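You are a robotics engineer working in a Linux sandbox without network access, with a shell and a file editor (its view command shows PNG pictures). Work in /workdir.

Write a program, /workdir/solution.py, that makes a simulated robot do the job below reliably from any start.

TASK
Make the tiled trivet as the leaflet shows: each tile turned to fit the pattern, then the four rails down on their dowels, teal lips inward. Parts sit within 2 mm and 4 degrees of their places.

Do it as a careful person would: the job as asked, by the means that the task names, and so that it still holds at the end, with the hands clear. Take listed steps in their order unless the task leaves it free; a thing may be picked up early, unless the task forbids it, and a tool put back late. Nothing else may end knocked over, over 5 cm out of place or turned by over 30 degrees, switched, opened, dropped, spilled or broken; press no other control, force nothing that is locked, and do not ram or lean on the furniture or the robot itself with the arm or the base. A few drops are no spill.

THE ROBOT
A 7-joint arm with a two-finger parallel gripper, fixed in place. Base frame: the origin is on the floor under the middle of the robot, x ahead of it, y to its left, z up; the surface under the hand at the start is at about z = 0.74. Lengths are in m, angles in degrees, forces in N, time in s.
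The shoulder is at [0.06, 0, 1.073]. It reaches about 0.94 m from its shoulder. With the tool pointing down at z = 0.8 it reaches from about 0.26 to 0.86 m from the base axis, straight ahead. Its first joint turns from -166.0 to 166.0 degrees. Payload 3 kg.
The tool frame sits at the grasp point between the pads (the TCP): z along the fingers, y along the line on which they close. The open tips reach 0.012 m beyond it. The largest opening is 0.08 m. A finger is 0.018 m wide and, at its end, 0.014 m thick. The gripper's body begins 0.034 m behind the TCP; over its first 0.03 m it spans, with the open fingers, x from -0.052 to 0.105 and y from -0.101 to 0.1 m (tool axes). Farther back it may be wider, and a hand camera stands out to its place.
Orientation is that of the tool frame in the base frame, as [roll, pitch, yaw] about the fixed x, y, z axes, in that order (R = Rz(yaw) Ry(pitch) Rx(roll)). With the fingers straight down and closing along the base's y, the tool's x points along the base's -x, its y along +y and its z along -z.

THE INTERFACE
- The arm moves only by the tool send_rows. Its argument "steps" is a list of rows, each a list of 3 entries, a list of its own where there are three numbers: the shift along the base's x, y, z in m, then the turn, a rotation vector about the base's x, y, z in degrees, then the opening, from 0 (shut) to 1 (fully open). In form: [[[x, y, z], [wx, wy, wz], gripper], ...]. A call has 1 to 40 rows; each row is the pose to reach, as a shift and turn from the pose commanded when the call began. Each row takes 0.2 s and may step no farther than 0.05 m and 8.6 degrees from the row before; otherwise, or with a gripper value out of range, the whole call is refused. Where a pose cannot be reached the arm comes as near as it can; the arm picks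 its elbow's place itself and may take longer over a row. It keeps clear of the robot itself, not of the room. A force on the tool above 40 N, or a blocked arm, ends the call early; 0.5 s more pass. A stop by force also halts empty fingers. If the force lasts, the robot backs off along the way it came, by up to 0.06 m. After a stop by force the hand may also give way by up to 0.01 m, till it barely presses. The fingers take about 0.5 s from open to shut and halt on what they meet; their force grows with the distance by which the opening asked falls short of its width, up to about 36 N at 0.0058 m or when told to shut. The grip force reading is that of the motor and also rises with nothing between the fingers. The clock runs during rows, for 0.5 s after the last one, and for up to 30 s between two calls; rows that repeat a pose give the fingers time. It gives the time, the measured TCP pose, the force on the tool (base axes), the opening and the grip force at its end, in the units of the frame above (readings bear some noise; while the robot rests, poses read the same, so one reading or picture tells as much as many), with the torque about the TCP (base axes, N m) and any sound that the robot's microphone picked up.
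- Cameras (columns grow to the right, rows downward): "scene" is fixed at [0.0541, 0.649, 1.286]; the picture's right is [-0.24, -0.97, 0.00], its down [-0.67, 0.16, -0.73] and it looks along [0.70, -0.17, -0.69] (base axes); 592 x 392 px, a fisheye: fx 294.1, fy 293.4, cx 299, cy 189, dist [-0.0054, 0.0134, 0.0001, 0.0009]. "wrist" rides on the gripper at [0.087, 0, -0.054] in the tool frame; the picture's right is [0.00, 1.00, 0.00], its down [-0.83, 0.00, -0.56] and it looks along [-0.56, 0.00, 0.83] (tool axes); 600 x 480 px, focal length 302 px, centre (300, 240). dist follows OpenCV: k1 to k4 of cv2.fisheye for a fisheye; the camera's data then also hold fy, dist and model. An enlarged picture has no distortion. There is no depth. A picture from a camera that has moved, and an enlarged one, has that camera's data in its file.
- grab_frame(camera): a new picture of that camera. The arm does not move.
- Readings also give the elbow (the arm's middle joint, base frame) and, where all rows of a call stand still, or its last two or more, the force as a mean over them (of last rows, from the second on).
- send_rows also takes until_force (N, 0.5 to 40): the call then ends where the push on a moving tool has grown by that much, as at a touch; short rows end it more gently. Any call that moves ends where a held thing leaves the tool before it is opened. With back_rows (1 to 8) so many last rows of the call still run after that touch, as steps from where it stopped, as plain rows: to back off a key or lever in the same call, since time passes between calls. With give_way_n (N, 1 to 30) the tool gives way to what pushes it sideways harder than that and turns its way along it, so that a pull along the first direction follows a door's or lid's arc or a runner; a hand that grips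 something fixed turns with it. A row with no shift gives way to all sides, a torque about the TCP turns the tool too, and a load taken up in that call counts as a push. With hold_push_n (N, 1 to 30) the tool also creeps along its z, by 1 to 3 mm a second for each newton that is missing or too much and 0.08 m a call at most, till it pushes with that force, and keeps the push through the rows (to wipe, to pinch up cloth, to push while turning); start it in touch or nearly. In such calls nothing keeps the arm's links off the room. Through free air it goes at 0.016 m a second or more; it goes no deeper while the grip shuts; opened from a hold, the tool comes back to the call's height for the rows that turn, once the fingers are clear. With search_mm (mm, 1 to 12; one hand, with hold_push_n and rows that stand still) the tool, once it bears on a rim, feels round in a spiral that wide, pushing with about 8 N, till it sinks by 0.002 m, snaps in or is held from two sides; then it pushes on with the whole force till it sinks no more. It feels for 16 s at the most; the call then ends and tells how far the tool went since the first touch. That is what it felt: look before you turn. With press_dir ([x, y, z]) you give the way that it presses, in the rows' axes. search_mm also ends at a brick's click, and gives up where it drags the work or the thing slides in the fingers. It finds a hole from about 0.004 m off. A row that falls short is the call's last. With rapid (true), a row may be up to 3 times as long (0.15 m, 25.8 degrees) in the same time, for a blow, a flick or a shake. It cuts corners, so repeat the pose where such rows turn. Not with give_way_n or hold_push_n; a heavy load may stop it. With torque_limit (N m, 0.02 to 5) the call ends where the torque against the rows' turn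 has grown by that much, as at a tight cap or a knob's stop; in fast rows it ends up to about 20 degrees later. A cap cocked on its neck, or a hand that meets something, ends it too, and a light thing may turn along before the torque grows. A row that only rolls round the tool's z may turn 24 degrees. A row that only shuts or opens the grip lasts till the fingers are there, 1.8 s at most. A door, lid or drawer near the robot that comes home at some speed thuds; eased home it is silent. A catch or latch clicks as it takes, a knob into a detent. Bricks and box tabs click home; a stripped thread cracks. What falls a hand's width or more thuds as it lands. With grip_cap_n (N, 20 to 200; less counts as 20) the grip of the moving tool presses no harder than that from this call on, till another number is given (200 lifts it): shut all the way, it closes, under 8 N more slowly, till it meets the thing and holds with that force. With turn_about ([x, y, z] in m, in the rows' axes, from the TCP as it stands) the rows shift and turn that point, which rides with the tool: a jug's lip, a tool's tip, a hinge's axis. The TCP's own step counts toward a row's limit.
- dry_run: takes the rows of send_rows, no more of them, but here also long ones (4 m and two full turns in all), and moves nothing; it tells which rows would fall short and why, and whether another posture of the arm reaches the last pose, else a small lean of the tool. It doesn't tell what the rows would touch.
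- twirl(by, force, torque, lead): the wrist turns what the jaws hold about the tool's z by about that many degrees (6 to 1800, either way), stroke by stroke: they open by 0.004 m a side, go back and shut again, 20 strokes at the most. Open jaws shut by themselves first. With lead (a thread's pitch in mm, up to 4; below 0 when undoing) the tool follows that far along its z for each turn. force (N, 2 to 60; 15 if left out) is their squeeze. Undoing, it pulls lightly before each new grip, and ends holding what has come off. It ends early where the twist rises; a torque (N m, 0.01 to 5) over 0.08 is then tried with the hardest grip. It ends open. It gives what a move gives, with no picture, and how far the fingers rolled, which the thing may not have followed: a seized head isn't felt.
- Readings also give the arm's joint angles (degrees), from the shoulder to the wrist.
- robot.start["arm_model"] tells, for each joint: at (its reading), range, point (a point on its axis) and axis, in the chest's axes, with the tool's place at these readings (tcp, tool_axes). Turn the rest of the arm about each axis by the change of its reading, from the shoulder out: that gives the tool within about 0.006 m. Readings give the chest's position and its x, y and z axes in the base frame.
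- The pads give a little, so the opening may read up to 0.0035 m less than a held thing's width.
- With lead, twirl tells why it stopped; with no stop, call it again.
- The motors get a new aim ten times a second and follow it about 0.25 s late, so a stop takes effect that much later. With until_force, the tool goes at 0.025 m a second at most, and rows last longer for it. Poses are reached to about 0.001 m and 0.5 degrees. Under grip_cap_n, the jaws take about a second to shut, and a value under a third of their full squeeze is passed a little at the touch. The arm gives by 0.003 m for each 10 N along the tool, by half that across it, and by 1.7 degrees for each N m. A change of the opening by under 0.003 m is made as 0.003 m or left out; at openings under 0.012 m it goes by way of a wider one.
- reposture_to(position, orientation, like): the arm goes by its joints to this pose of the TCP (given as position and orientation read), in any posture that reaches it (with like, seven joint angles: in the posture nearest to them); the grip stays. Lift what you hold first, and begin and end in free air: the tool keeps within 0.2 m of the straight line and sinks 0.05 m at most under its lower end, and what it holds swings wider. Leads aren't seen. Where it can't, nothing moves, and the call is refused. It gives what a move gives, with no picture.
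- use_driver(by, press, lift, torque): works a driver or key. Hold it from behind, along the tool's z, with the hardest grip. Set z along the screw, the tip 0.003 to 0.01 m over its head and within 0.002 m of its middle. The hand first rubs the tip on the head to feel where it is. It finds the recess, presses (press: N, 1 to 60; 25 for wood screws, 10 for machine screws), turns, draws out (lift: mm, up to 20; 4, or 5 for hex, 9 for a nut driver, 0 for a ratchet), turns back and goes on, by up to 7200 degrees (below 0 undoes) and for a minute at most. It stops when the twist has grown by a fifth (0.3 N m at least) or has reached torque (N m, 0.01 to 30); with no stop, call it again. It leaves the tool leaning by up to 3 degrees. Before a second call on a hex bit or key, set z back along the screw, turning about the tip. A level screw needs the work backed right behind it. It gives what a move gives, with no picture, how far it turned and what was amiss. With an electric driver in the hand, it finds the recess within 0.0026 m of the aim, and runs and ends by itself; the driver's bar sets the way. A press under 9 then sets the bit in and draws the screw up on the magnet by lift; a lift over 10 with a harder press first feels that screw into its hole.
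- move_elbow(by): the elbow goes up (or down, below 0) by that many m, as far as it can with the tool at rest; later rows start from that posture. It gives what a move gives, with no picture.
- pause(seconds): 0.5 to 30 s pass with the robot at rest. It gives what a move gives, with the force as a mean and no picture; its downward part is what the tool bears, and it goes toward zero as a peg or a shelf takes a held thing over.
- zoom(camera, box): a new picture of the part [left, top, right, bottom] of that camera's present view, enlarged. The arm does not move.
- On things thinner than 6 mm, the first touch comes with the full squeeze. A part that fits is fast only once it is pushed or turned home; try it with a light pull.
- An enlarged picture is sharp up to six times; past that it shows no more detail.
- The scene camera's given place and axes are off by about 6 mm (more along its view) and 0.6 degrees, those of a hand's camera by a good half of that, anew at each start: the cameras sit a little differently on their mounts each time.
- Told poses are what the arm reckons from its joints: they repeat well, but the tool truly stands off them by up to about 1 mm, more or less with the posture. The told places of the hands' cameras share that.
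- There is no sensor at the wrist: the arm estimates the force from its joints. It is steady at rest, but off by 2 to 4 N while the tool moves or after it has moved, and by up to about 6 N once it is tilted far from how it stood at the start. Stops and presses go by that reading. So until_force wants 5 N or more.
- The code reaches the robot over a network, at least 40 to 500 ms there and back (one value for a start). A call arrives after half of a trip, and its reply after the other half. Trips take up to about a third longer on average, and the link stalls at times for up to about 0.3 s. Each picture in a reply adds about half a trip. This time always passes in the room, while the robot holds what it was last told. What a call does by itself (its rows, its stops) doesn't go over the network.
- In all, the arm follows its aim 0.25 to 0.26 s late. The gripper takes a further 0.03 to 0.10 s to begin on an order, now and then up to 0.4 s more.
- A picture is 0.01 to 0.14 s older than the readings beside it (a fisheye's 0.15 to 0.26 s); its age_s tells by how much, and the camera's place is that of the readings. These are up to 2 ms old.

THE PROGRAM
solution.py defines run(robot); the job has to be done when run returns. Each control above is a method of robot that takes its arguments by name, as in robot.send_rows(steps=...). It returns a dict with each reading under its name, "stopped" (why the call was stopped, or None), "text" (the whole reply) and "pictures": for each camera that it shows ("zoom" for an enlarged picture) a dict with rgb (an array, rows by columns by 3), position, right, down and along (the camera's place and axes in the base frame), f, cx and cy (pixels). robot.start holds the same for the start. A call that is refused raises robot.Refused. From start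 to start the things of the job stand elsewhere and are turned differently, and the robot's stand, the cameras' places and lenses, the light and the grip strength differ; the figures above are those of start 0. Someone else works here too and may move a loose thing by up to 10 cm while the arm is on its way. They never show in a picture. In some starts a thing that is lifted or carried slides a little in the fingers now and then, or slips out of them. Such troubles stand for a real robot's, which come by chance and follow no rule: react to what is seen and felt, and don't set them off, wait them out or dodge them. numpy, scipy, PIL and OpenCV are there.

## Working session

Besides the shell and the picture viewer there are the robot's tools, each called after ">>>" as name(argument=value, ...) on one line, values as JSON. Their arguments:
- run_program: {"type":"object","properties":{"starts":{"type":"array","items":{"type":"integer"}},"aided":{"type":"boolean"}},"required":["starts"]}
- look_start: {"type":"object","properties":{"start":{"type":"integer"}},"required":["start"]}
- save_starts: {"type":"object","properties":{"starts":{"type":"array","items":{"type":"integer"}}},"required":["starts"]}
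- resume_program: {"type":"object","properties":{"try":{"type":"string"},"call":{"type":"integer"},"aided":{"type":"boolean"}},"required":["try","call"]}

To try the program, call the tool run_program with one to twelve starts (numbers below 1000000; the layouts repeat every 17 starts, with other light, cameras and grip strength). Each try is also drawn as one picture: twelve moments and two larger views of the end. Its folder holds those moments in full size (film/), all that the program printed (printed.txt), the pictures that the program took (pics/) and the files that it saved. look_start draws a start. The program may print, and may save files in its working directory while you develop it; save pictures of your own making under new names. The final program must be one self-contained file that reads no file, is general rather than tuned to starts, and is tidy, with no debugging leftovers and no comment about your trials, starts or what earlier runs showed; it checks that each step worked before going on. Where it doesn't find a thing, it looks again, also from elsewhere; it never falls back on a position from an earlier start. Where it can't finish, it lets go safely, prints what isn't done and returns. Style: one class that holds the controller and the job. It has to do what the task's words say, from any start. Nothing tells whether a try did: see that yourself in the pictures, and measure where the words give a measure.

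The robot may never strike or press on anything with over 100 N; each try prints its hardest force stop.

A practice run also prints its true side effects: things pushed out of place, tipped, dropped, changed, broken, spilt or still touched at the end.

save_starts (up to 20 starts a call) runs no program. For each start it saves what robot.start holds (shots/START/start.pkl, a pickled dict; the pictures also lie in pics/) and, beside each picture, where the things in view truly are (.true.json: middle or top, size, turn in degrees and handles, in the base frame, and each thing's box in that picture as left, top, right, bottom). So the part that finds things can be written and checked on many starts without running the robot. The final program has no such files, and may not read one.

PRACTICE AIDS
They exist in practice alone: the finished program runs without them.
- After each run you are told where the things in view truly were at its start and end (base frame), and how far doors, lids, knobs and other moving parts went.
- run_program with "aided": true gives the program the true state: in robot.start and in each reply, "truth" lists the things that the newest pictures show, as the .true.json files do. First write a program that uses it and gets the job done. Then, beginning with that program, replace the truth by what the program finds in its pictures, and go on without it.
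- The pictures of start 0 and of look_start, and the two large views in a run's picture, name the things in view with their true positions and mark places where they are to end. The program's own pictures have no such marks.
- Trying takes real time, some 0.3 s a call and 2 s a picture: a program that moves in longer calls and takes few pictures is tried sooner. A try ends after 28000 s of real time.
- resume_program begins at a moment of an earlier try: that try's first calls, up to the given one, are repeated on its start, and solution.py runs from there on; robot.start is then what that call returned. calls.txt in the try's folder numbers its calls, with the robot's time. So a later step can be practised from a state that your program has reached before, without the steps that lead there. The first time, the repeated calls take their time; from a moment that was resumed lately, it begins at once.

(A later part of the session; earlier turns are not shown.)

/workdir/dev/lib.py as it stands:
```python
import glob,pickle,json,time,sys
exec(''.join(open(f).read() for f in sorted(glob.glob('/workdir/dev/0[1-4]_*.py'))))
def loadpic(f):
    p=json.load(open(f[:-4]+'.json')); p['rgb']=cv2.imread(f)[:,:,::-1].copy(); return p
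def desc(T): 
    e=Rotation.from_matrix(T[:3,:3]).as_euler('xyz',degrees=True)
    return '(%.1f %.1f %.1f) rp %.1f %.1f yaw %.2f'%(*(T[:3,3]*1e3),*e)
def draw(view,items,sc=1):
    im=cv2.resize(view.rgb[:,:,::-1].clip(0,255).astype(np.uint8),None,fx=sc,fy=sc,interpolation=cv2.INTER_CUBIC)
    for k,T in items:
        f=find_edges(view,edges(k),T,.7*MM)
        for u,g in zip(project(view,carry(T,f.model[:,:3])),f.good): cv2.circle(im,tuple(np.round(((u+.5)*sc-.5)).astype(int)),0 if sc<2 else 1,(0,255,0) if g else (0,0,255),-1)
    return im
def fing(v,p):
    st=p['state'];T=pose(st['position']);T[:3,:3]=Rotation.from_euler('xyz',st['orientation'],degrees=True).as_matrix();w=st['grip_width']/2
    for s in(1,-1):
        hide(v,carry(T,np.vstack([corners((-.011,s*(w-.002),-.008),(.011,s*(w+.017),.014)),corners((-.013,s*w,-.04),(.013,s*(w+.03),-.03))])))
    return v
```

```bash
cd /workdir; cat dev/03_vision.py; cat tmp/xlib.py; cat tmp/mnt.py
```

```text
# ---------------------------------------------------------------- seeing

def told_camera(picture):
    T = pose(picture["position"])
    T[:3, :3] = Rotation.from_matrix(np.column_stack([picture[k] for k in ("right", "down", "along")])).as_matrix()
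    return T


def make_view(picture, mount_error):
    rgb = cv2.GaussianBlur(picture["rgb"].astype(np.float32), (0, 0), 0.7)
    told = told_camera(picture)
    return SimpleNamespace(rgb=rgb, told=told, camera=told @ twist(mount_error), f=picture["f"],
                           centre=np.array([picture["cx"], picture["cy"]]) - 0.5,
                           hidden=np.zeros(rgb.shape[:2], np.uint8))


def project(view, points):
    local = (np.asarray(points) - view.camera[:3, 3]) @ view.camera[:3, :3]
    return local[..., :2] / np.maximum(local[..., 2:], 1e-3) * view.f + view.centre


def onto_level(view, pixels, height):
    """Where the lines of sight through these pixels meet a level plane."""
    pixels = np.atleast_2d(pixels)
    rays = np.column_stack([(pixels - view.centre) / view.f, np.ones(len(pixels))]) @ view.camera[:3, :3].T
    eye = view.camera[:3, 3]
    return eye + rays * ((height - eye[2]) / np.minimum(rays[:, 2:], -1e-3))


def hide(view, points):
    """Marks the part of the picture that a convex body covers."""
    hull = cv2.convexHull(np.clip(project(view, points), -5000, 5000).astype(np.int32))
    cv2.fillConvexPoly(view.hidden, hull, 1)


def in_sight(view, points, border=3):
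    pixels = project(view, points)
    rows, columns = view.hidden.shape
    inside = (pixels >= border).all(-1) & (pixels[..., 0] < columns - border) & (pixels[..., 1] < rows - border)
    index = np.where(inside[..., None], pixels, 0).astype(int)
    return inside & (view.hidden[index[..., 1], index[..., 0]] == 0)


def from_above(view, height, step, around=None, reach=0.6):
    """The picture laid out on a level plane; columns run along x and rows along y."""
    middle = onto_level(view, np.array(view.hidden.shape[::-1]) / 2, height)[0] if around is None else around
    marks = np.arange(-reach, reach, step)
    x, y = np.meshgrid(middle[0] + marks, middle[1] + marks)
    points = np.dstack([x, y, np.full_like(x, height)])
    seen = in_sight(view, points)
    if not seen.any():
        return None
    rows, columns = np.flatnonzero(seen.any(1)), np.flatnonzero(seen.any(0))
    part = np.s_[rows[0]:rows[-1] + 1, columns[0]:columns[-1] + 1]
    pixels = project(view, points[part]).astype(np.float32)
    spread = 0.4 * view.f * step / max(view.camera[2, 3] - height, 0.05)
    rgb = cv2.GaussianBlur(view.rgb, (0, 0), spread) if spread > 0.6 else view.rgb
    rgb = cv2.remap(rgb, pixels[..., 0], pixels[..., 1], cv2.INTER_LINEAR, borderMode=cv2.BORDER_REPLICATE)
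    return SimpleNamespace(rgb=rgb, seen=seen[part], points=points[part], step=step)


def best_matches(plan, kind, radius, yaws, least):
    """Poses at which the drawing correlates with the plan, best first."""
    half = int(radius / plan.step)
    mask = (np.hypot(*np.mgrid[-half:half + 1, -half:half + 1]) <= half + 0.3).astype(np.float32)

    def spread(picture, kernel):
        return cv2.filter2D(picture, -1, kernel, borderType=cv2.BORDER_REPLICATE)

    rgb = plan.rgb - 128
    power = (spread(rgb * rgb, mask) - spread(rgb, mask) ** 2 / mask.sum()).sum(2)
    norm = np.sqrt(np.maximum(power, 0) + 30 * mask.sum())
    channels = cv2.split(rgb)
    scores = []
    for yaw in yaws:
        template = cv2.GaussianBlur(paint(kind, half, plan.step, yaw), (0, 0), 0.8)
        template = (template - template[mask > 0].mean(0)) * mask[..., None]
        template /= np.linalg.norm(template)
        scores.append(sum(spread(c, t) for c, t in zip(channels, cv2.split(template))) / norm)
    scores = np.array(scores)
    best = scores.max(0) * plan.seen
    peaks = np.argwhere((best > least) & (best >= cv2.dilate(best, mask.astype(np.uint8))))
    found = [(best[r, c], pose(plan.points[r, c], yaws[scores[:, r, c].argmax()])) for r, c in peaks]
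    return sorted(found, key=lambda match: -match[0])


def find_edges(view, model, T, window):
    """Looks for each edge sample within window (m) of where the pose puts it."""
    points = carry(T, model[:, 0:3])
    eye = view.camera[:3, 3] - points
    usable = in_sight(view, points) & ((model[:, 9:12] @ T[:3, :3].T * eye).sum(1) > 0)
    model, points, eye = model[usable], points[usable], eye[usable]
    normals = model[:, 3:6] @ T[:3, :3].T
    pixels = project(view, points)
    heading = project(view, points + np.cross(T[:3, 2], normals) * 1e-4) - pixels
    across = heading[:, ::-1] * [1, -1] / np.maximum(np.linalg.norm(heading, axis=1, keepdims=True), 1e-12)
    across *= np.sign(((project(view, points + normals * 1e-4) - pixels) * across).sum(1))[:, None]
    found = SimpleNamespace(model=model, across=across, pixels=pixels, good=np.zeros(len(model), bool),
                            scale=np.linalg.norm(eye, axis=1) / view.f)
    if not len(model):
        return found
    width = max(window / np.median(found.scale), 1.5)
    offsets = np.arange(-np.ceil(width) - 1, np.ceil(width) + 1.25, 0.5)
    spots = pixels[:, None] + across[:, None] * offsets[:, None]
    profile = np.dstack([map_coordinates(view.rgb[..., c], [spots[..., 1], spots[..., 0]], order=1, mode="nearest")
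                         for c in range(3)])
    change = profile[:, 2:] - profile[:, :-2]
    step = model[:, None, 6:9]
    size = np.linalg.norm(change, axis=2)
    strength = np.where(step.any(2), (change * step).sum(2), size)
    left, mid, right = strength[:, :-2], strength[:, 1:-1], strength[:, 2:]
    peak = (mid >= left) & (mid > right) & (mid > 2.5) & (mid > 0.6 * size[:, 1:-1])
    best = (peak * mid * np.exp(-(offsets[2:-2] / width) ** 2)).argmax(1)
    pick = np.arange(len(model)), best
    fine = 0.25 * (right[pick] - left[pick]) / np.maximum(2 * mid[pick] - left[pick] - right[pick], 1e-6)
    found.good = peak[pick]
    found.pixels = pixels + across * np.where(found.good, offsets[2:-2][best] + fine, 0)[:, None]
    return found


def misses(view, found, T, bloom):
    """How many pixels the found edges lie off the model; bloom is how far bright areas spill over."""
    off = ((project(view, carry(T, found.model[:, :3])) - found.pixels) * found.across).sum(1)
    return off - bloom * np.sign(found.model[:, 6:9].sum(1))


def fit(view, model, start, shift=(0.02, 0.02, 0.02), turn=(20, 20, 20), windows=(4, 2.5, 1.5, 1, 0.7)):
    """Fits an edge model to a picture; shift and turn tell how far it may be off along its own axes."""
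    leeway = np.concatenate([shift, np.radians(turn), [0.5]])
    x = np.zeros(7)
    for window in windows:
        found = find_edges(view, model, start @ twist(x), window * MM)
        if found.good.sum() < 15:
            return SimpleNamespace(T=start, score=0.0, share=len(found.good) / len(model), doubt=np.inf)
        tolerance = max(0.3 * window * MM / np.median(found.scale), 0.5)
        for _ in range(3):
            off = misses(view, found, start @ twist(x), x[6])
            slopes = np.column_stack([(misses(view, found, start @ twist(x + d), x[6] + d[6]) - off) / 1e-6
                                      for d in np.eye(7) * 1e-6])
            weight = found.good / (1 + (off / tolerance) ** 2) ** 2 / (2 * tolerance) ** 2
            stiffness = slopes.T @ (slopes * weight[:, None]) + np.diag(leeway ** -2)
            x = x - np.linalg.solve(stiffness, slopes.T @ (weight * off) + x / leeway ** 2)
    T = start @ twist(x)
    close = found.good & (np.abs(misses(view, found, T, x[6])) < np.maximum(0.7, 0.3 * MM / found.scale))
    return SimpleNamespace(T=T, score=float(close.mean()), share=len(close) / len(model),
                           doubt=float(np.sqrt(np.diag(np.linalg.inv(stiffness))[:2].max())))


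def fit_part(view, kind, start, slack=1.0):
    """Fits a tile or rail that lies about at start."""
    if kind in TILES:
        rough = fit(view, edges(kind), start, (0.02, 0.02, 0.003), (4, 4, 20), (5 * slack, 3.5, 2.5))
        return fit(view, edges(kind), rough.T, windows=(3, 2, 1.5, 1, 0.7))
    rough = fit(view, edges(kind), start, (0.02, 0.02, 0.003), (1, 1, 10), (6 * slack, 4, 2.5))
    return fit(view, edges(kind), rough.T, turn=(4, 10, 10), windows=(3, 2, 1.5, 1, 0.7))


def find_tiles(view, height, around=None, reach=0.45):
    plan = from_above(view, height, 2.5 * MM, around, reach)
    if plan is None:
        return []
    tiles = []
    for kind in TILES:
        for _, start in best_matches(plan, kind, 22 * MM, np.arange(0, 360, 10), 0.5)[:16]:
            seen = fit_part(view, kind, start)
            if seen.score > 0.6 and seen.share > 0.5 and abs(seen.T[2, 3] - height) < 0.04:
                tiles.append(SimpleNamespace(kind=kind, **vars(seen)))
    return distinct(tiles)


def find_rails(view, height, around=None, reach=0.45):
    plan = from_above(view, height, MM, around, reach)
    if plan is None:
        return []
    red, green, blue = cv2.split(plan.rgb)
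    teal = ((np.minimum(green, blue) - red) > 0.2 * green + 4) & plan.seen
    count, labels, stats, _ = cv2.connectedComponentsWithStats(teal.astype(np.uint8))
    rails = []
    for label in np.flatnonzero(stats[1:count, cv2.CC_STAT_AREA] > 200) + 1:
        strip = plan.points[labels == label]
        middle = strip.mean(0)
        axes = np.linalg.svd(strip - middle, full_matrices=False)[2]
        length, width = (strip - middle) @ axes[0], (strip - middle) @ axes[1]
        if np.ptp(length) < 0.07 or width.std() > 4 * MM:
            continue
        fits = []
        for kind, rail in RAILS.items():
            spare = rail.lip - np.ptp(length) / 2
            if spare < -0.012:
                continue
            for slide in (0.0,) if spare < 0.004 else (0.0, -spare, spare):
                centre = middle + axes[0] * ((length.max() + length.min()) / 2 + slide)
                for flip in (0, 180):
                    start = pose(centre, np.degrees(np.arctan2(axes[0, 1], axes[0, 0])) + flip)
                    seen = fit_part(view, kind, start @ pose((0, -15.5 * MM, 0)))
                    if seen.score > 0.6 and seen.share > 0.4 and abs(seen.T[2, 3] - height) < 0.04:
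                        fits.append(SimpleNamespace(kind=kind, **vars(seen)))
        rails += sorted(fits, key=lambda seen: -seen.score)[:1]
    return distinct(rails)


def distinct(parts):
    """The best of the sightings of each part."""
    kept = []
    for part in sorted(parts, key=lambda seen: seen.doubt / seen.score ** 3):
        if all(gap(part.T, other.T) > 0.018 for other in kept if (other.kind in TILES) == (part.kind in TILES)):
            kept.append(part)
    return kept


def find_board(view, height):
    plan = from_above(view, height, 5 * MM)
    best = None
    for _, start in best_matches(plan, "board", 0.14, np.arange(0, 180, 3), 0.3)[:3] if plan else []:
        lattice = fit(view, edges("board"), start, (0.02, 0.02, 0.005), (0.5, 0.5, 10), (12, 8, 5, 3)).T
        guesses = [pose((i * PITCH, j * PITCH, 0)) for i in (-1, 0, 1) for j in (-1, 0, 1)]
        guesses += [pose((i * PITCH, j * PITCH, 0), 90) for i in (-0.5, 0.5) for j in (-0.5, 0.5)]
        for guess in guesses:
            seen = fit(view, edges("board"), lattice @ guess, turn=(0.5, 0.5, 10), windows=(3, 2, 1.5))
            if seen.score > 0.6 and seen.share > 0.4 and (best is None or seen.score > best.score):
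                best = seen
    return best


def calibrate(views, board):
    """The camera's error on its mount and the board's pose, from several pictures of the board."""
    def board_at(x):
        return pose(board[:3, 3] + x[6:9], yaw_of(board) + np.degrees(x[9]))

    def set_cameras(x):
        for view in views:
            view.camera = view.told @ twist(x[:6])

    def residuals(x):
        set_cameras(x)
        offs = [misses(view, found, board_at(x), x[10])[found.good] for view, found in zip(views, sightings)]
        return np.concatenate(offs + [x[:3] / 0.004, x[3:6] / 0.01])

    x = np.zeros(11)
    set_cameras(x)
    sightings = []
    for view in views:
        own = fit(view, edges("board"), board, (0.02, 0.02, 0.01), (1, 1, 5), (12, 8, 5, 3, 2, 1.2, 0.8))
        sightings.append(find_edges(view, edges("board"), own.T, 0.8 * MM))
    x = least_squares(residuals, x, x_scale=[1e-3] * 10 + [1], loss="soft_l1", f_scale=0.5).x
    return x[:6], board_at(x), float(np.median(np.abs(residuals(x))))


import numpy as np, cv2, pickle, time
from scipy.spatial.transform import Rotation as Rot
def Rz(a): return Rot.from_euler('z',a,degrees=True).as_matrix()
def Ry(a): return Rot.from_euler('y',a,degrees=True).as_matrix()
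def ori(yaw,tilt=0):
    # yaw: direction in which the tool's -x points (0: camera on the robot's side); tilt>0: fingers lean toward the camera's side
    return Rz(yaw)@np.diag([-1.,1,-1])@Ry(tilt)
class X:
    def __init__(s,robot):
        s.r=robot; s.last=robot.start; s.p=np.array(s.last['position']); s.R=Rot.from_euler('xyz',s.last['orientation'],degrees=True).as_matrix(); s.g=s.last['grip_width']/.08; s.g=min(s.g,1); s.log=[]
    def meas(s): return np.array(s.last['position']),Rot.from_euler('xyz',s.last['orientation'],degrees=True).as_matrix()
    def go(s,p,R=None,g=None,step=.04,ang=8,hold=1,**kw):
        p=np.array(p,float); R=s.R if R is None else R; g=s.g if g is None else g
        w=Rot.from_matrix(R@s.R.T).as_rotvec(degrees=True); d=p-s.p
        n=max(1,int(np.ceil(max(np.linalg.norm(d)/step,np.linalg.norm(w)/ang))))
        rows=[[list(d*k/n),list(w*k/n),g] for k in range(1,n+1)]; rows+=[rows[-1]]*hold
        t=time.time(); s.last=s.r.send_rows(steps=rows,**kw); s.p,s.R,s.g=p,R,g
        mp,mR=s.meas()
        print('go',np.round(p,4),'err',np.round((mp-p)*1e3,1),np.round(Rot.from_matrix(mR@R.T).as_rotvec(degrees=True),2),s.last['stopped'],s.last['joint angles'],'F',s.last['ft_force'],'w',s.last['grip_width'],s.last['gripper_force'],'t',s.last['time'],'real %.1f'%(time.time()-t))
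        return s.last
    def shot(s,tag,box=None,cam='wrist'):
        t=time.time()
        r=s.r.grab_frame(camera=cam) if box is None else s.r.zoom(camera=cam,box=box)
        p=dict(r['pictures'][cam if box is None else 'zoom']); p['tag']=tag; p['state']={k:v for k,v in s.last.items() if k not in('pictures',)}
        s.log.append(p); print('shot',tag,p['rgb'].shape,p['f'],p['cx'],p['cy'],'real %.1f'%(time.time()-t)); return p
    def save(s): pickle.dump(s.log,open('log.pkl','wb'))
import pickle,numpy as np,glob
from scipy.spatial.transform import Rotation as Rot
def fk(m,q):
    R=np.eye(3);t=np.zeros(3)
    for a,p,d in zip(m['axis'],m['point'],np.array(q)-m['at']):
        r=Rot.from_rotvec(np.array(a)/np.linalg.norm(a)*d,degrees=True).as_matrix();p=np.array(p)
        t=t+R@(p-r@p);R=R@r
    return R@m['tcp']+t,R@np.array(m['tool_axes']).T
for s in [0,1,2,3,4,5,6,13]:
    d=pickle.load(open(f'shots/{s}/start.pkl','rb'));p=d['pictures']['wrist'];R=Rot.from_euler('xyz',d['orientation'],degrees=True).as_matrix()
    print(s,(R.T@(p['position']-d['position'])).round(4),(R.T@p['along']).round(3),p['f'],p['cx'],p['cy'],d['arm_model']['point'][0],d['chest position'])
for f in sorted(glob.glob('runs/006*/log.pkl')):
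    p=pickle.load(open(f,'rb'))[0];d=p['state'];R=Rot.from_euler('xyz',d['orientation'],degrees=True).as_matrix()
    print(f,(R.T@(p['position']-d['position'])).round(4),(R.T@p['along']).round(3),p['f'],p['cx'],p['cy'],set(p)-{'rgb','state','tag','position','right','down','along','f','cx','cy'})
d=pickle.load(open(f'shots/13/start.pkl','rb'));m=d['arm_model']
for p in pickle.load(open('runs/005_start13/log.pkl','rb'))[::4]:
    st=p['state'];t,R=fk(m,st['joint angles']);R0=Rot.from_euler('xyz',st['orientation'],degrees=True).as_matrix()
    print(((t+st['chest position']-st['position'])*1e3).round(1),np.degrees(Rot.from_matrix(R@R0.T).magnitude()).round(2))
```

View /workdir/start0/pics/000_scene.png

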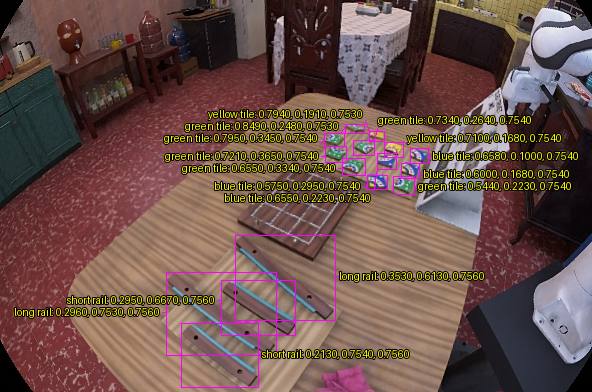

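```bash
cd /workdir; cat tmp/t1.py tmp/t4.py tmp/mm.py; ls runs/006_start21 runs/006_start21/pics runs/007_start13/pics runs/005_start13/pics shots/0; python - <<'E'
import json,glob
print(open(glob.glob('shots/0/**/*wrist.true.json',recursive=True)[0]).read()[:3000])
E
```

```text
exec(open('/workdir/dev/lib.py').read())
L5=pickle.load(open('runs/005_start13/log.pkl','rb'));L4=pickle.load(open('runs/004_start13/log.pkl','rb'));L7=pickle.load(open('runs/007_start13/log.pkl','rb'))
z=np.zeros(6);t=time.time()
b=find_board(make_view(L4[0],z),.76);print(desc(b.T),b.score,b.share,time.time()-t)
for name,S in [('B',[p for p in L5 if p['tag'][0]=='B' and p['f']<400]),('b',[p for p in L4 if p['tag'][0]=='b']),('all',[p for p in L4+L5 if p['tag'][0] in 'bB' and p['f']<400])]:
    V=[fing(make_view(p,z),p) for p in S];t=time.time()
    me,B,r=calibrate(V,pose(b.T[:3,3],yaw_of(b.T)));print(name,(me[:3]*1e3).round(2),np.degrees(me[3:]).round(3),desc(B),r,time.time()-t)
for p,v in zip(S,V):
    s=fit(v,edges('board'),B,turn=(.05,.05,5),windows=(2,1,.7)); 
    f=find_edges(v,edges('board'),s.T,.001);off=misses(v,f,s.T,0)*f.scale*1e3;rim=f.model[:,2]==0
    print(p['tag'],desc(np.linalg.inv(B)@s.T),'%.2f %.2f'%(s.score,s.share),'rim %.2f rib %.2f'%(np.median(off[rim&f.good]),np.median(off[~rim&f.good])))
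np.save('tmp/me13.npy',me);np.save('tmp/B13.npy',B)
for p in L4+L5:
    if p['tag'] in('survey','b1','t1','t2','leaf','r1','R'):
        v=fing(make_view(p,me),p);t=time.time();T=find_tiles(v,.759);R=find_rails(v,.7635);print(p['tag'],len(T),len(R),'%.1fs'%(time.time()-t),'z',np.round([k.T[2,3]*1e3 for k in T+R],1),'sc',np.round([k.score for k in T+R],2))
exec(open('/workdir/dev/lib.py').read())
L4=pickle.load(open('runs/004_start13/log.pkl','rb'))
v=make_view(L4[0],np.zeros(6))
plan=from_above(v,.76,5*MM)
for sc,start in best_matches(plan,'board',.14,np.arange(0,180,3),.3)[:3]:
    print(sc,desc(start))
    lattice = fit(v, edges("board"), start, (0.02, 0.02, 0.005), (0.5, 0.5, 10), (12, 8, 5, 3));print(desc(lattice.T),lattice.score,lattice.share)
    guesses = [pose((i * PITCH, j * PITCH, 0)) for i in (-1, 0, 1) for j in (-1, 0, 1)]+[pose((i * PITCH, j * PITCH, 0), 90) for i in (-0.5, 0.5) for j in (-0.5, 0.5)]
    for g in guesses:
        s=fit(v, edges("board"), lattice.T @ g, turn=(0.5, 0.5, 10), windows=(3, 2, 1.5));print('   ',desc(s.T),round(s.score,2),round(s.share,2))
    break
import sys,cv2,numpy as np
# usage: mm.py out cols scale files...
out=sys.argv[1];cols=int(sys.argv[2]);sc=float(sys.argv[3]);fs=sys.argv[4:]
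ims=[cv2.imread(f) for f in fs]
h=max(i.shape[0] for i in ims);w=max(i.shape[1] for i in ims)
R=(len(ims)+cols-1)//cols
M=np.zeros((R*h,cols*w,3),np.uint8)
for k,i in enumerate(ims):
    i=i.copy();cv2.putText(i,fs[k].split('/')[-1][:24],(4,16),0,.5,(0,255,255),1)
    M[k//cols*h:k//cols*h+i.shape[0],k%cols*w:k%cols*w+i.shape[1]]=i
cv2.imwrite(out,cv2.resize(M,None,fx=sc,fy=sc,interpolation=cv2.INTER_AREA if sc<1 else cv2.INTER_CUBIC))
runs/005_start13/pics:
000_scene.json
000_scene.png
000_wrist.json
000_wrist.png
003_wrist.json
003_wrist.png
007_wrist.json
007_wrist.png
008_zoom.json
008_zoom.png
009_zoom.json
009_zoom.png
012_wrist.json
012_wrist.png
013_zoom.json
013_zoom.png
014_zoom.json
014_zoom.png
016_wrist.json
016_wrist.png
019_wrist.json
019_wrist.png
021_wrist.json
021_wrist.png
022_zoom.json
022_zoom.png
023_zoom.json
023_zoom.png
026_wrist.json
026_wrist.png
027_zoom.json
027_zoom.png
028_zoom.json
028_zoom.png
030_zoom.json
030_zoom.png
033_zoom.json
033_zoom.png
035_zoom.json
035_zoom.png
038_wrist.json
038_wrist.png
039_zoom.json
039_zoom.png
040_zoom.json
040_zoom.png
042_wrist.json
042_wrist.png
043_zoom.json
043_zoom.png
044_zoom.json
044_zoom.png
047_wrist.json
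047_wrist.png
048_zoom.json
048_zoom.png
049_zoom.json
049_zoom.png

runs/006_start21:
calls.txt
film
film.png
log.pkl
pics
printed.txt
solution.py

runs/006_start21/pics:
000_scene.json
000_scene.png
000_wrist.json
000_wrist.png
004_wrist.json
004_wrist.png
006_wrist.json
006_wrist.png

runs/007_start13/pics:
000_scene.json
000_scene.png
000_wrist.json
000_wrist.png
018_wrist.json
018_wrist.png
020_wrist.json
020_wrist.png
022_wrist.json
022_wrist.png
025_wrist.json
025_wrist.png
027_wrist.json
027_wrist.png
030_wrist.json
030_wrist.png
032_wrist.json
032_wrist.png
034_wrist.json
034_wrist.png
038_wrist.json
038_wrist.png
041_wrist.json
041_wrist.png
044_wrist.json
044_wrist.png
046_wrist.json
046_wrist.png
048_wrist.json
048_wrist.png
060_wrist.json
060_wrist.png
064_wrist.json
064_wrist.png

shots/0:
pics
start.pkl
{"time_s": 0.0, "things": [{"name": "blue tile", "centre": [0.658, 0.1, 0.754], "size": [0.048, 0.048, 0.01], "yaw": -142.0, "tilt": 0, "foot_top_z": [0.749, 0.759]}, {"name": "green tile", "centre": [0.734, 0.264, 0.754], "size": [0.048, 0.048, 0.01], "yaw": -58.0, "tilt": 0, "foot_top_z": [0.749, 0.759]}, {"name": "green tile", "centre": [0.655, 0.334, 0.754], "size": [0.048, 0.048, 0.01], "yaw": -138.0, "tilt": 0, "foot_top_z": [0.749, 0.759]}, {"name": "blue tile", "centre": [0.575, 0.295, 0.754], "size": [0.048, 0.048, 0.01], "yaw": -103.0, "tilt": 0, "foot_top_z": [0.749, 0.759]}, {"name": "green tile", "centre": [0.849, 0.248, 0.753], "size": [0.048, 0.048, 0.01], "yaw": 21.0, "tilt": 14, "foot_top_z": [0.74, 0.766], "box": [482, 342, 501, 361]}, {"name": "yellow tile", "centre": [0.71, 0.168, 0.754], "size": [0.048, 0.048, 0.01], "yaw": 43.0, "tilt": 0, "foot_top_z": [0.749, 0.759]}, {"name": "yellow tile", "centre": [0.794, 0.191, 0.753], "size": [0.048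, 0.048, 0.01], "yaw": -27.0, "tilt": 15, "foot_top_z": [0.74, 0.765]}, {"name": "green tile", "centre": [0.795, 0.345, 0.754], "size": [0.048, 0.048, 0.01], "yaw": 134.0, "tilt": 0, "foot_top_z": [0.749, 0.759], "box": [533, 316, 578, 347]}, {"name": "blue tile", "centre": [0.655, 0.223, 0.754], "size": [0.048, 0.048, 0.01], "yaw": 138.0, "tilt": 0, "foot_top_z": [0.749, 0.759]}, {"name": "green tile", "centre": [0.544, 0.223, 0.754], "size": [0.048, 0.048, 0.01], "yaw": 133.0, "tilt": 0, "foot_top_z": [0.749, 0.759]}, {"name": "green tile", "centre": [0.721, 0.365, 0.754], "size": [0.048, 0.048, 0.01], "yaw": 44.0, "tilt": 0, "foot_top_z": [0.749, 0.759], "box": [568, 284, 600, 317]}, {"name": "blue tile", "centre": [0.6, 0.168, 0.754], "size": [0.048, 0.048, 0.01], "yaw": -133.0, "tilt": 0, "foot_top_z": [0.749, 0.759]}, {"name": "long rail", "centre": [0.353, 0.613, 0.756], "size": [0.26, 0.031, 0.015], "yaw": 33.0, "tilt": 0, "foot_top_z": [0.749, 0.763]}, {"name": "long rail", "centre": [0.296, 0.753, 0.756], "size": [0.26, 0.031, 0.015], "yaw": 44.0, "tilt": 0, "foot_top_z": [0.749, 0.763]}, {"name": "short rail", "centre": [0.295, 0.667, 0.756], "size": [0.159, 0.031, 0.015], "yaw": -137.0, "tilt": 0, "foot_top_z": [0.749, 0.763]}, {"name": "short rail", "centre": [0.213, 0.754, 0.756], "size": [0.159, 0.031, 0.015], "yaw": -137.0, "tilt": 0, "foot_top_z": [0.749, 0.763]}]}
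```

```bash
cd /workdir; python tmp/mm.py tmp/a.png 3 1 runs/006_start{21,18,26}/pics/004_wrist.png runs/006_start{21,18,26}/pics/006_wrist.png; python tmp/mm.py tmp/b.png 4 0.75 runs/007_start13/pics/0{18,20,22,25,27,30,32,34,38,41,44,46}_wrist.png
```

```text
[ WARN:0@0.041] global loadsave.cpp:275 findDecoder imread_('runs/006_start18/pics/004_wrist.png'): can't open/read file: check file path/integrity
[ WARN:0@0.041] global loadsave.cpp:275 findDecoder imread_('runs/006_start26/pics/004_wrist.png'): can't open/read file: check file path/integrity
Traceback (most recent call last):
  File "/workdir/tmp/mm.py", line 5, in <module>
    h=max(i.shape[0] for i in ims);w=max(i.shape[1] for i in ims)
  File "/workdir/tmp/mm.py", line 5, in <genexpr>
    h=max(i.shape[0] for i in ims);w=max(i.shape[1] for i in ims)
          ^^^^^^^
AttributeError: 'NoneType' object has no attribute 'shape'
```

View /workdir/tmp/a.png

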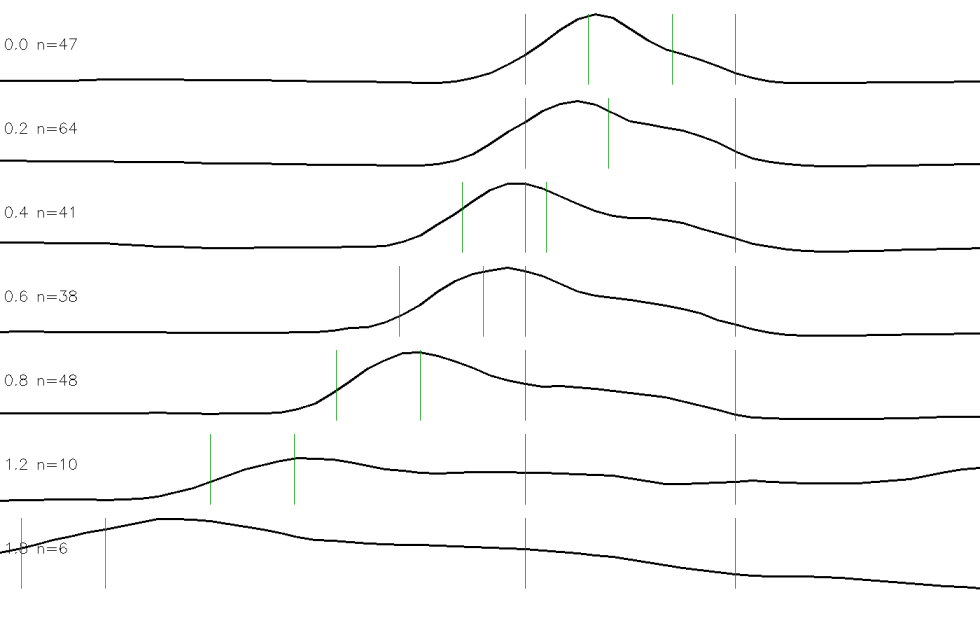

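View /workdir/tmp/b.png

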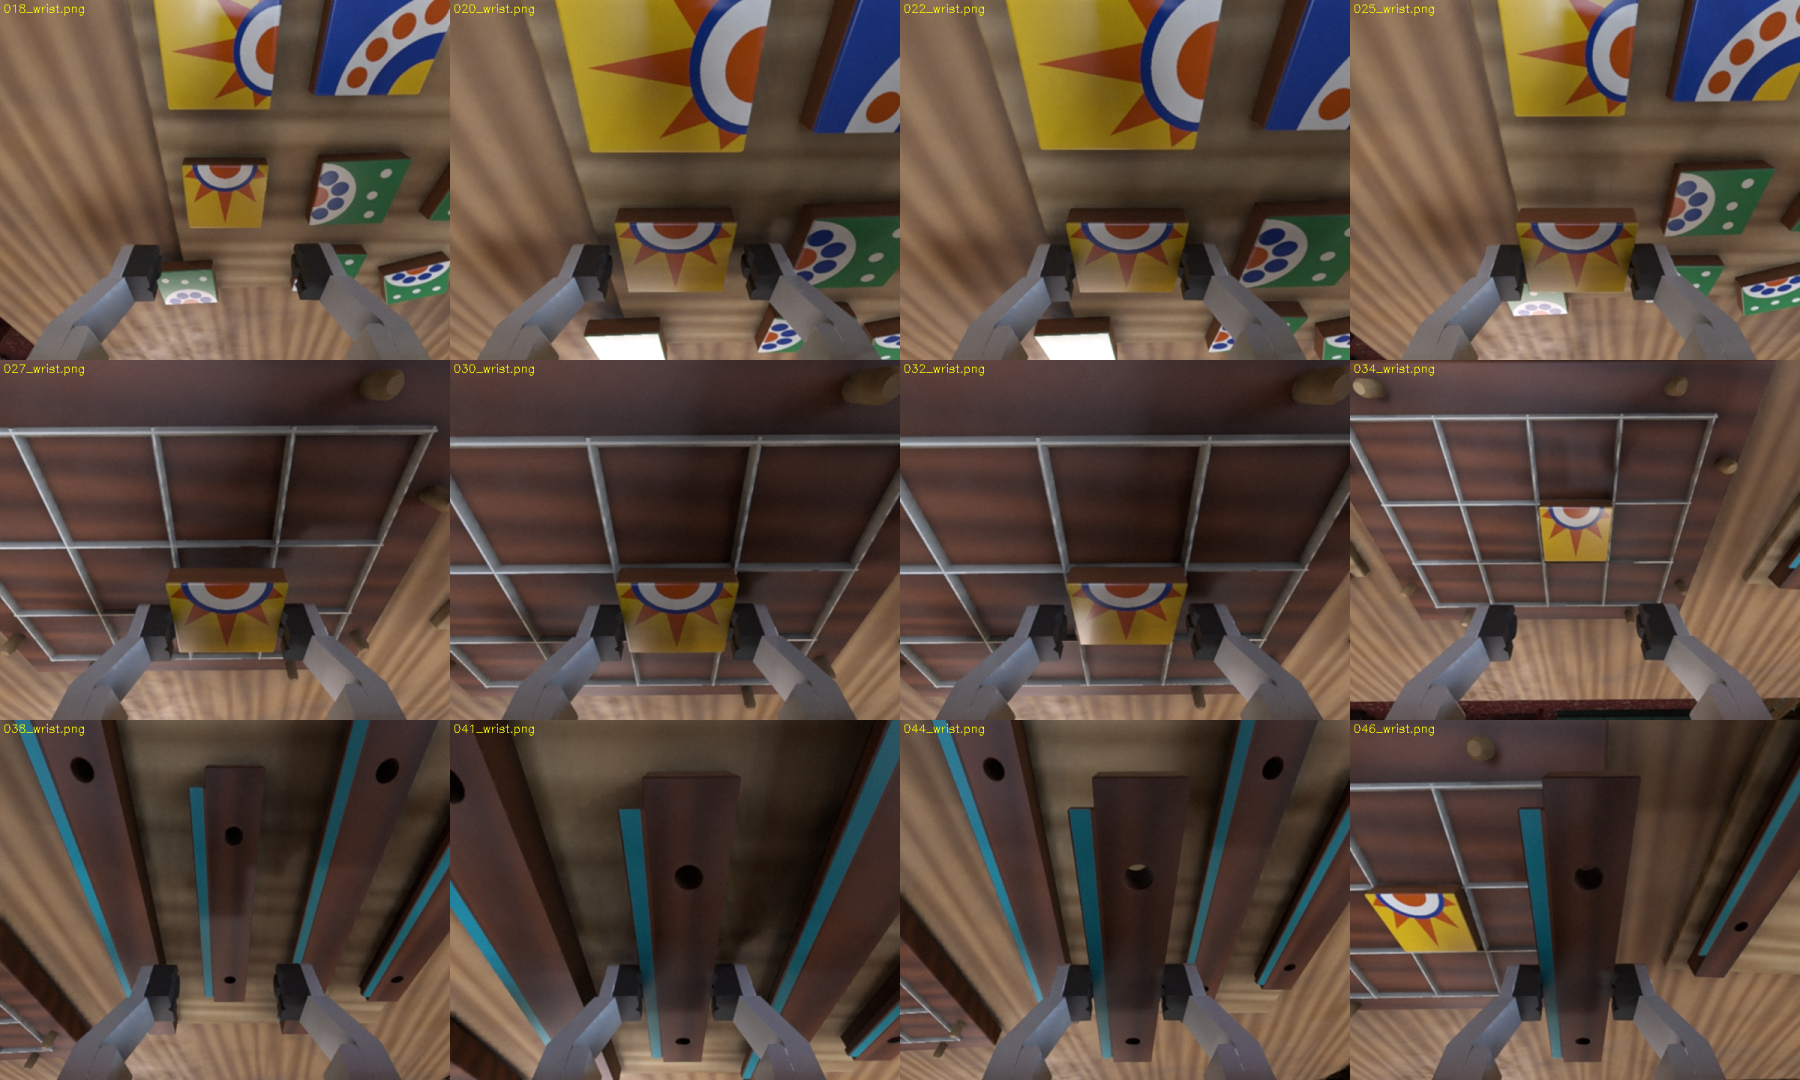

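```bash
cd /workdir; ls runs/006_start*/pics/*wrist.png | tr '\n' ' '; python tmp/mm.py tmp/a.png 4 0.8 $(for s in 17 18 19 21 23 26; do ls runs/006_start$s/pics/*wrist.png | tail -2; done)
```

```text
runs/006_start17/pics/000_wrist.png runs/006_start17/pics/003_wrist.png runs/006_start17/pics/006_wrist.png runs/006_start18/pics/000_wrist.png runs/006_start18/pics/003_wrist.png runs/006_start18/pics/006_wrist.png runs/006_start19/pics/000_wrist.png runs/006_start19/pics/003_wrist.png runs/006_start19/pics/006_wrist.png runs/006_start21/pics/000_wrist.png runs/006_start21/pics/004_wrist.png runs/006_start21/pics/006_wrist.png runs/006_start23/pics/000_wrist.png runs/006_start23/pics/003_wrist.png runs/006_start23/pics/006_wrist.png runs/006_start26/pics/000_wrist.png runs/006_start26/pics/003_wrist.png runs/006_start26/pics/006_wrist.png 
```

View /workdir/tmp/a.png

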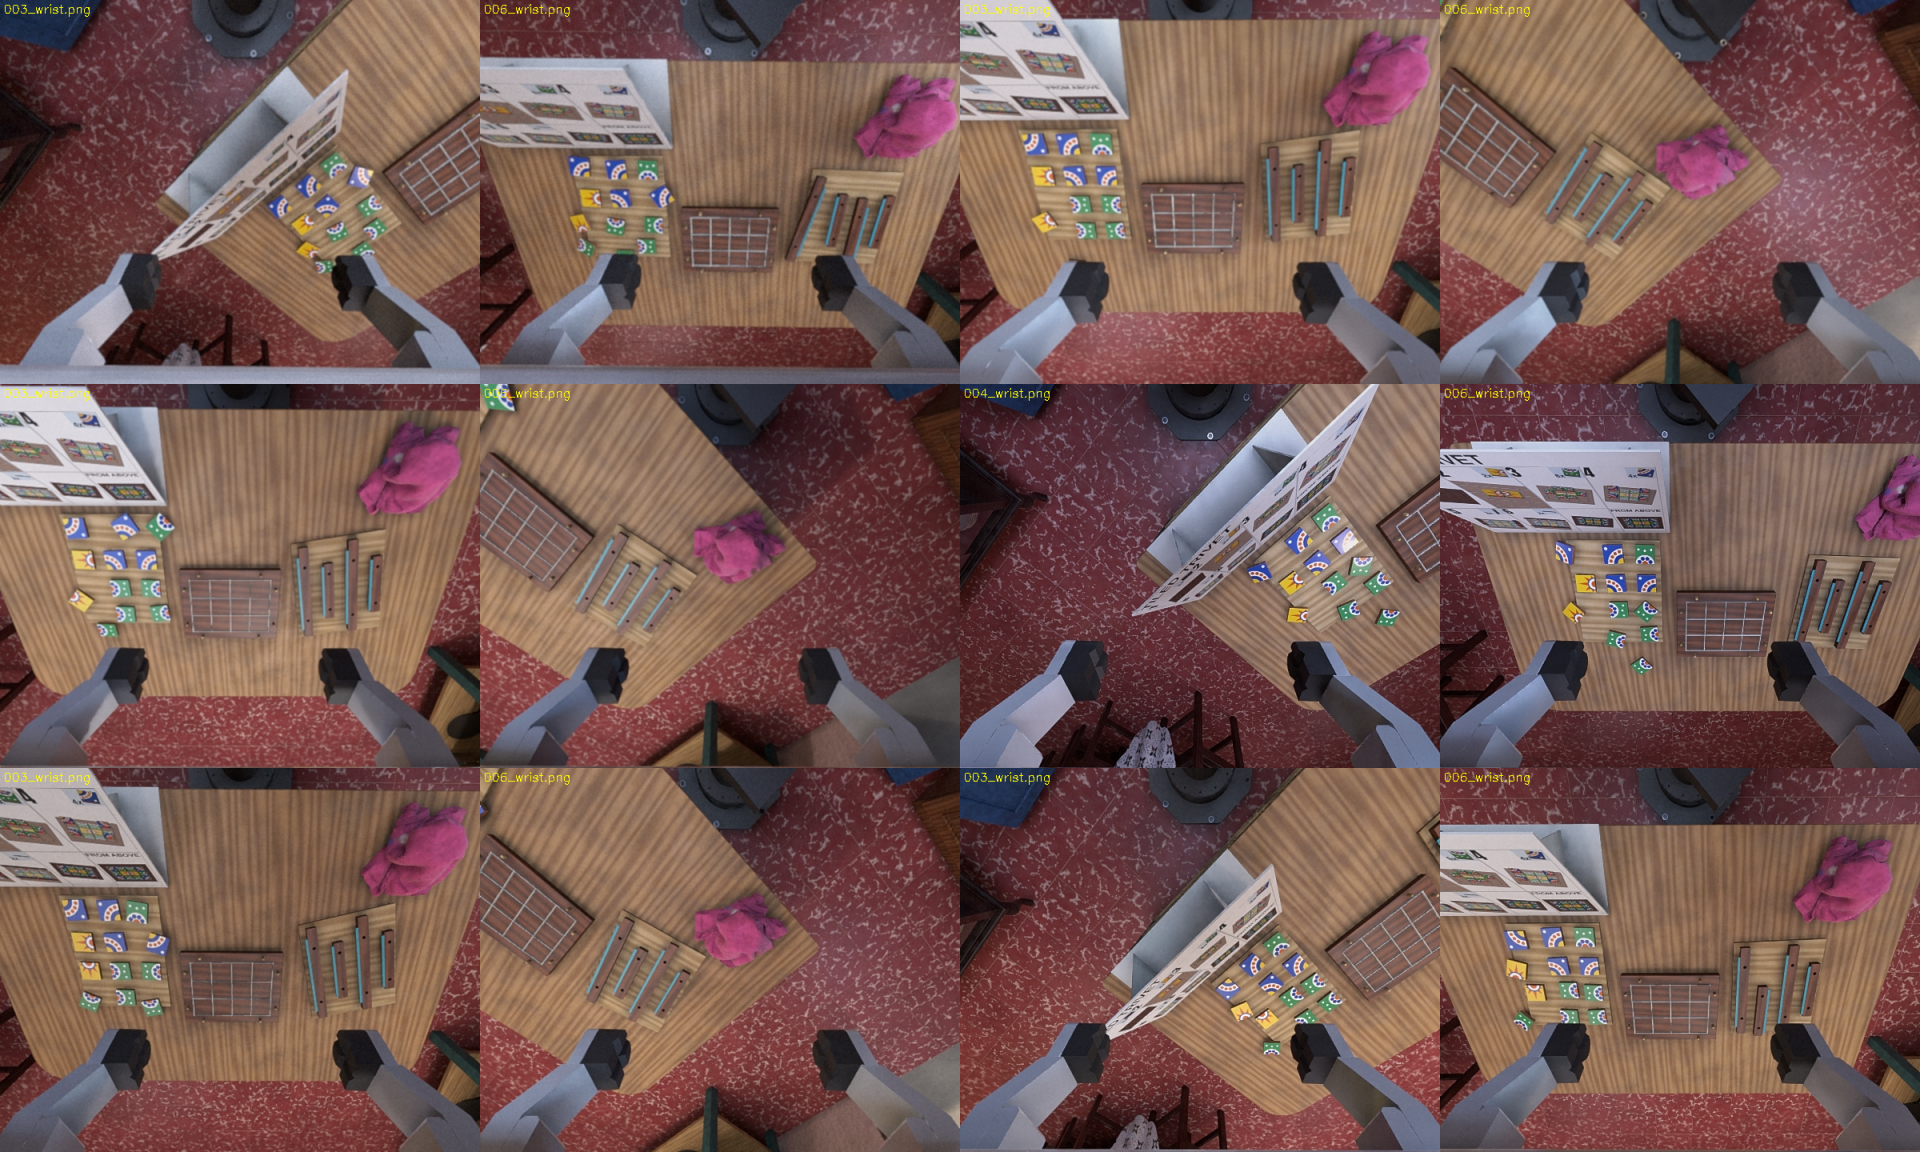

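```bash
cd /workdir; python tmp/mm.py tmp/a.png 2 1.6 runs/006_start26/pics/00{3,6}_wrist.png runs/006_start17/pics/00{3,6}_wrist.png
```

```text
(no output)
```

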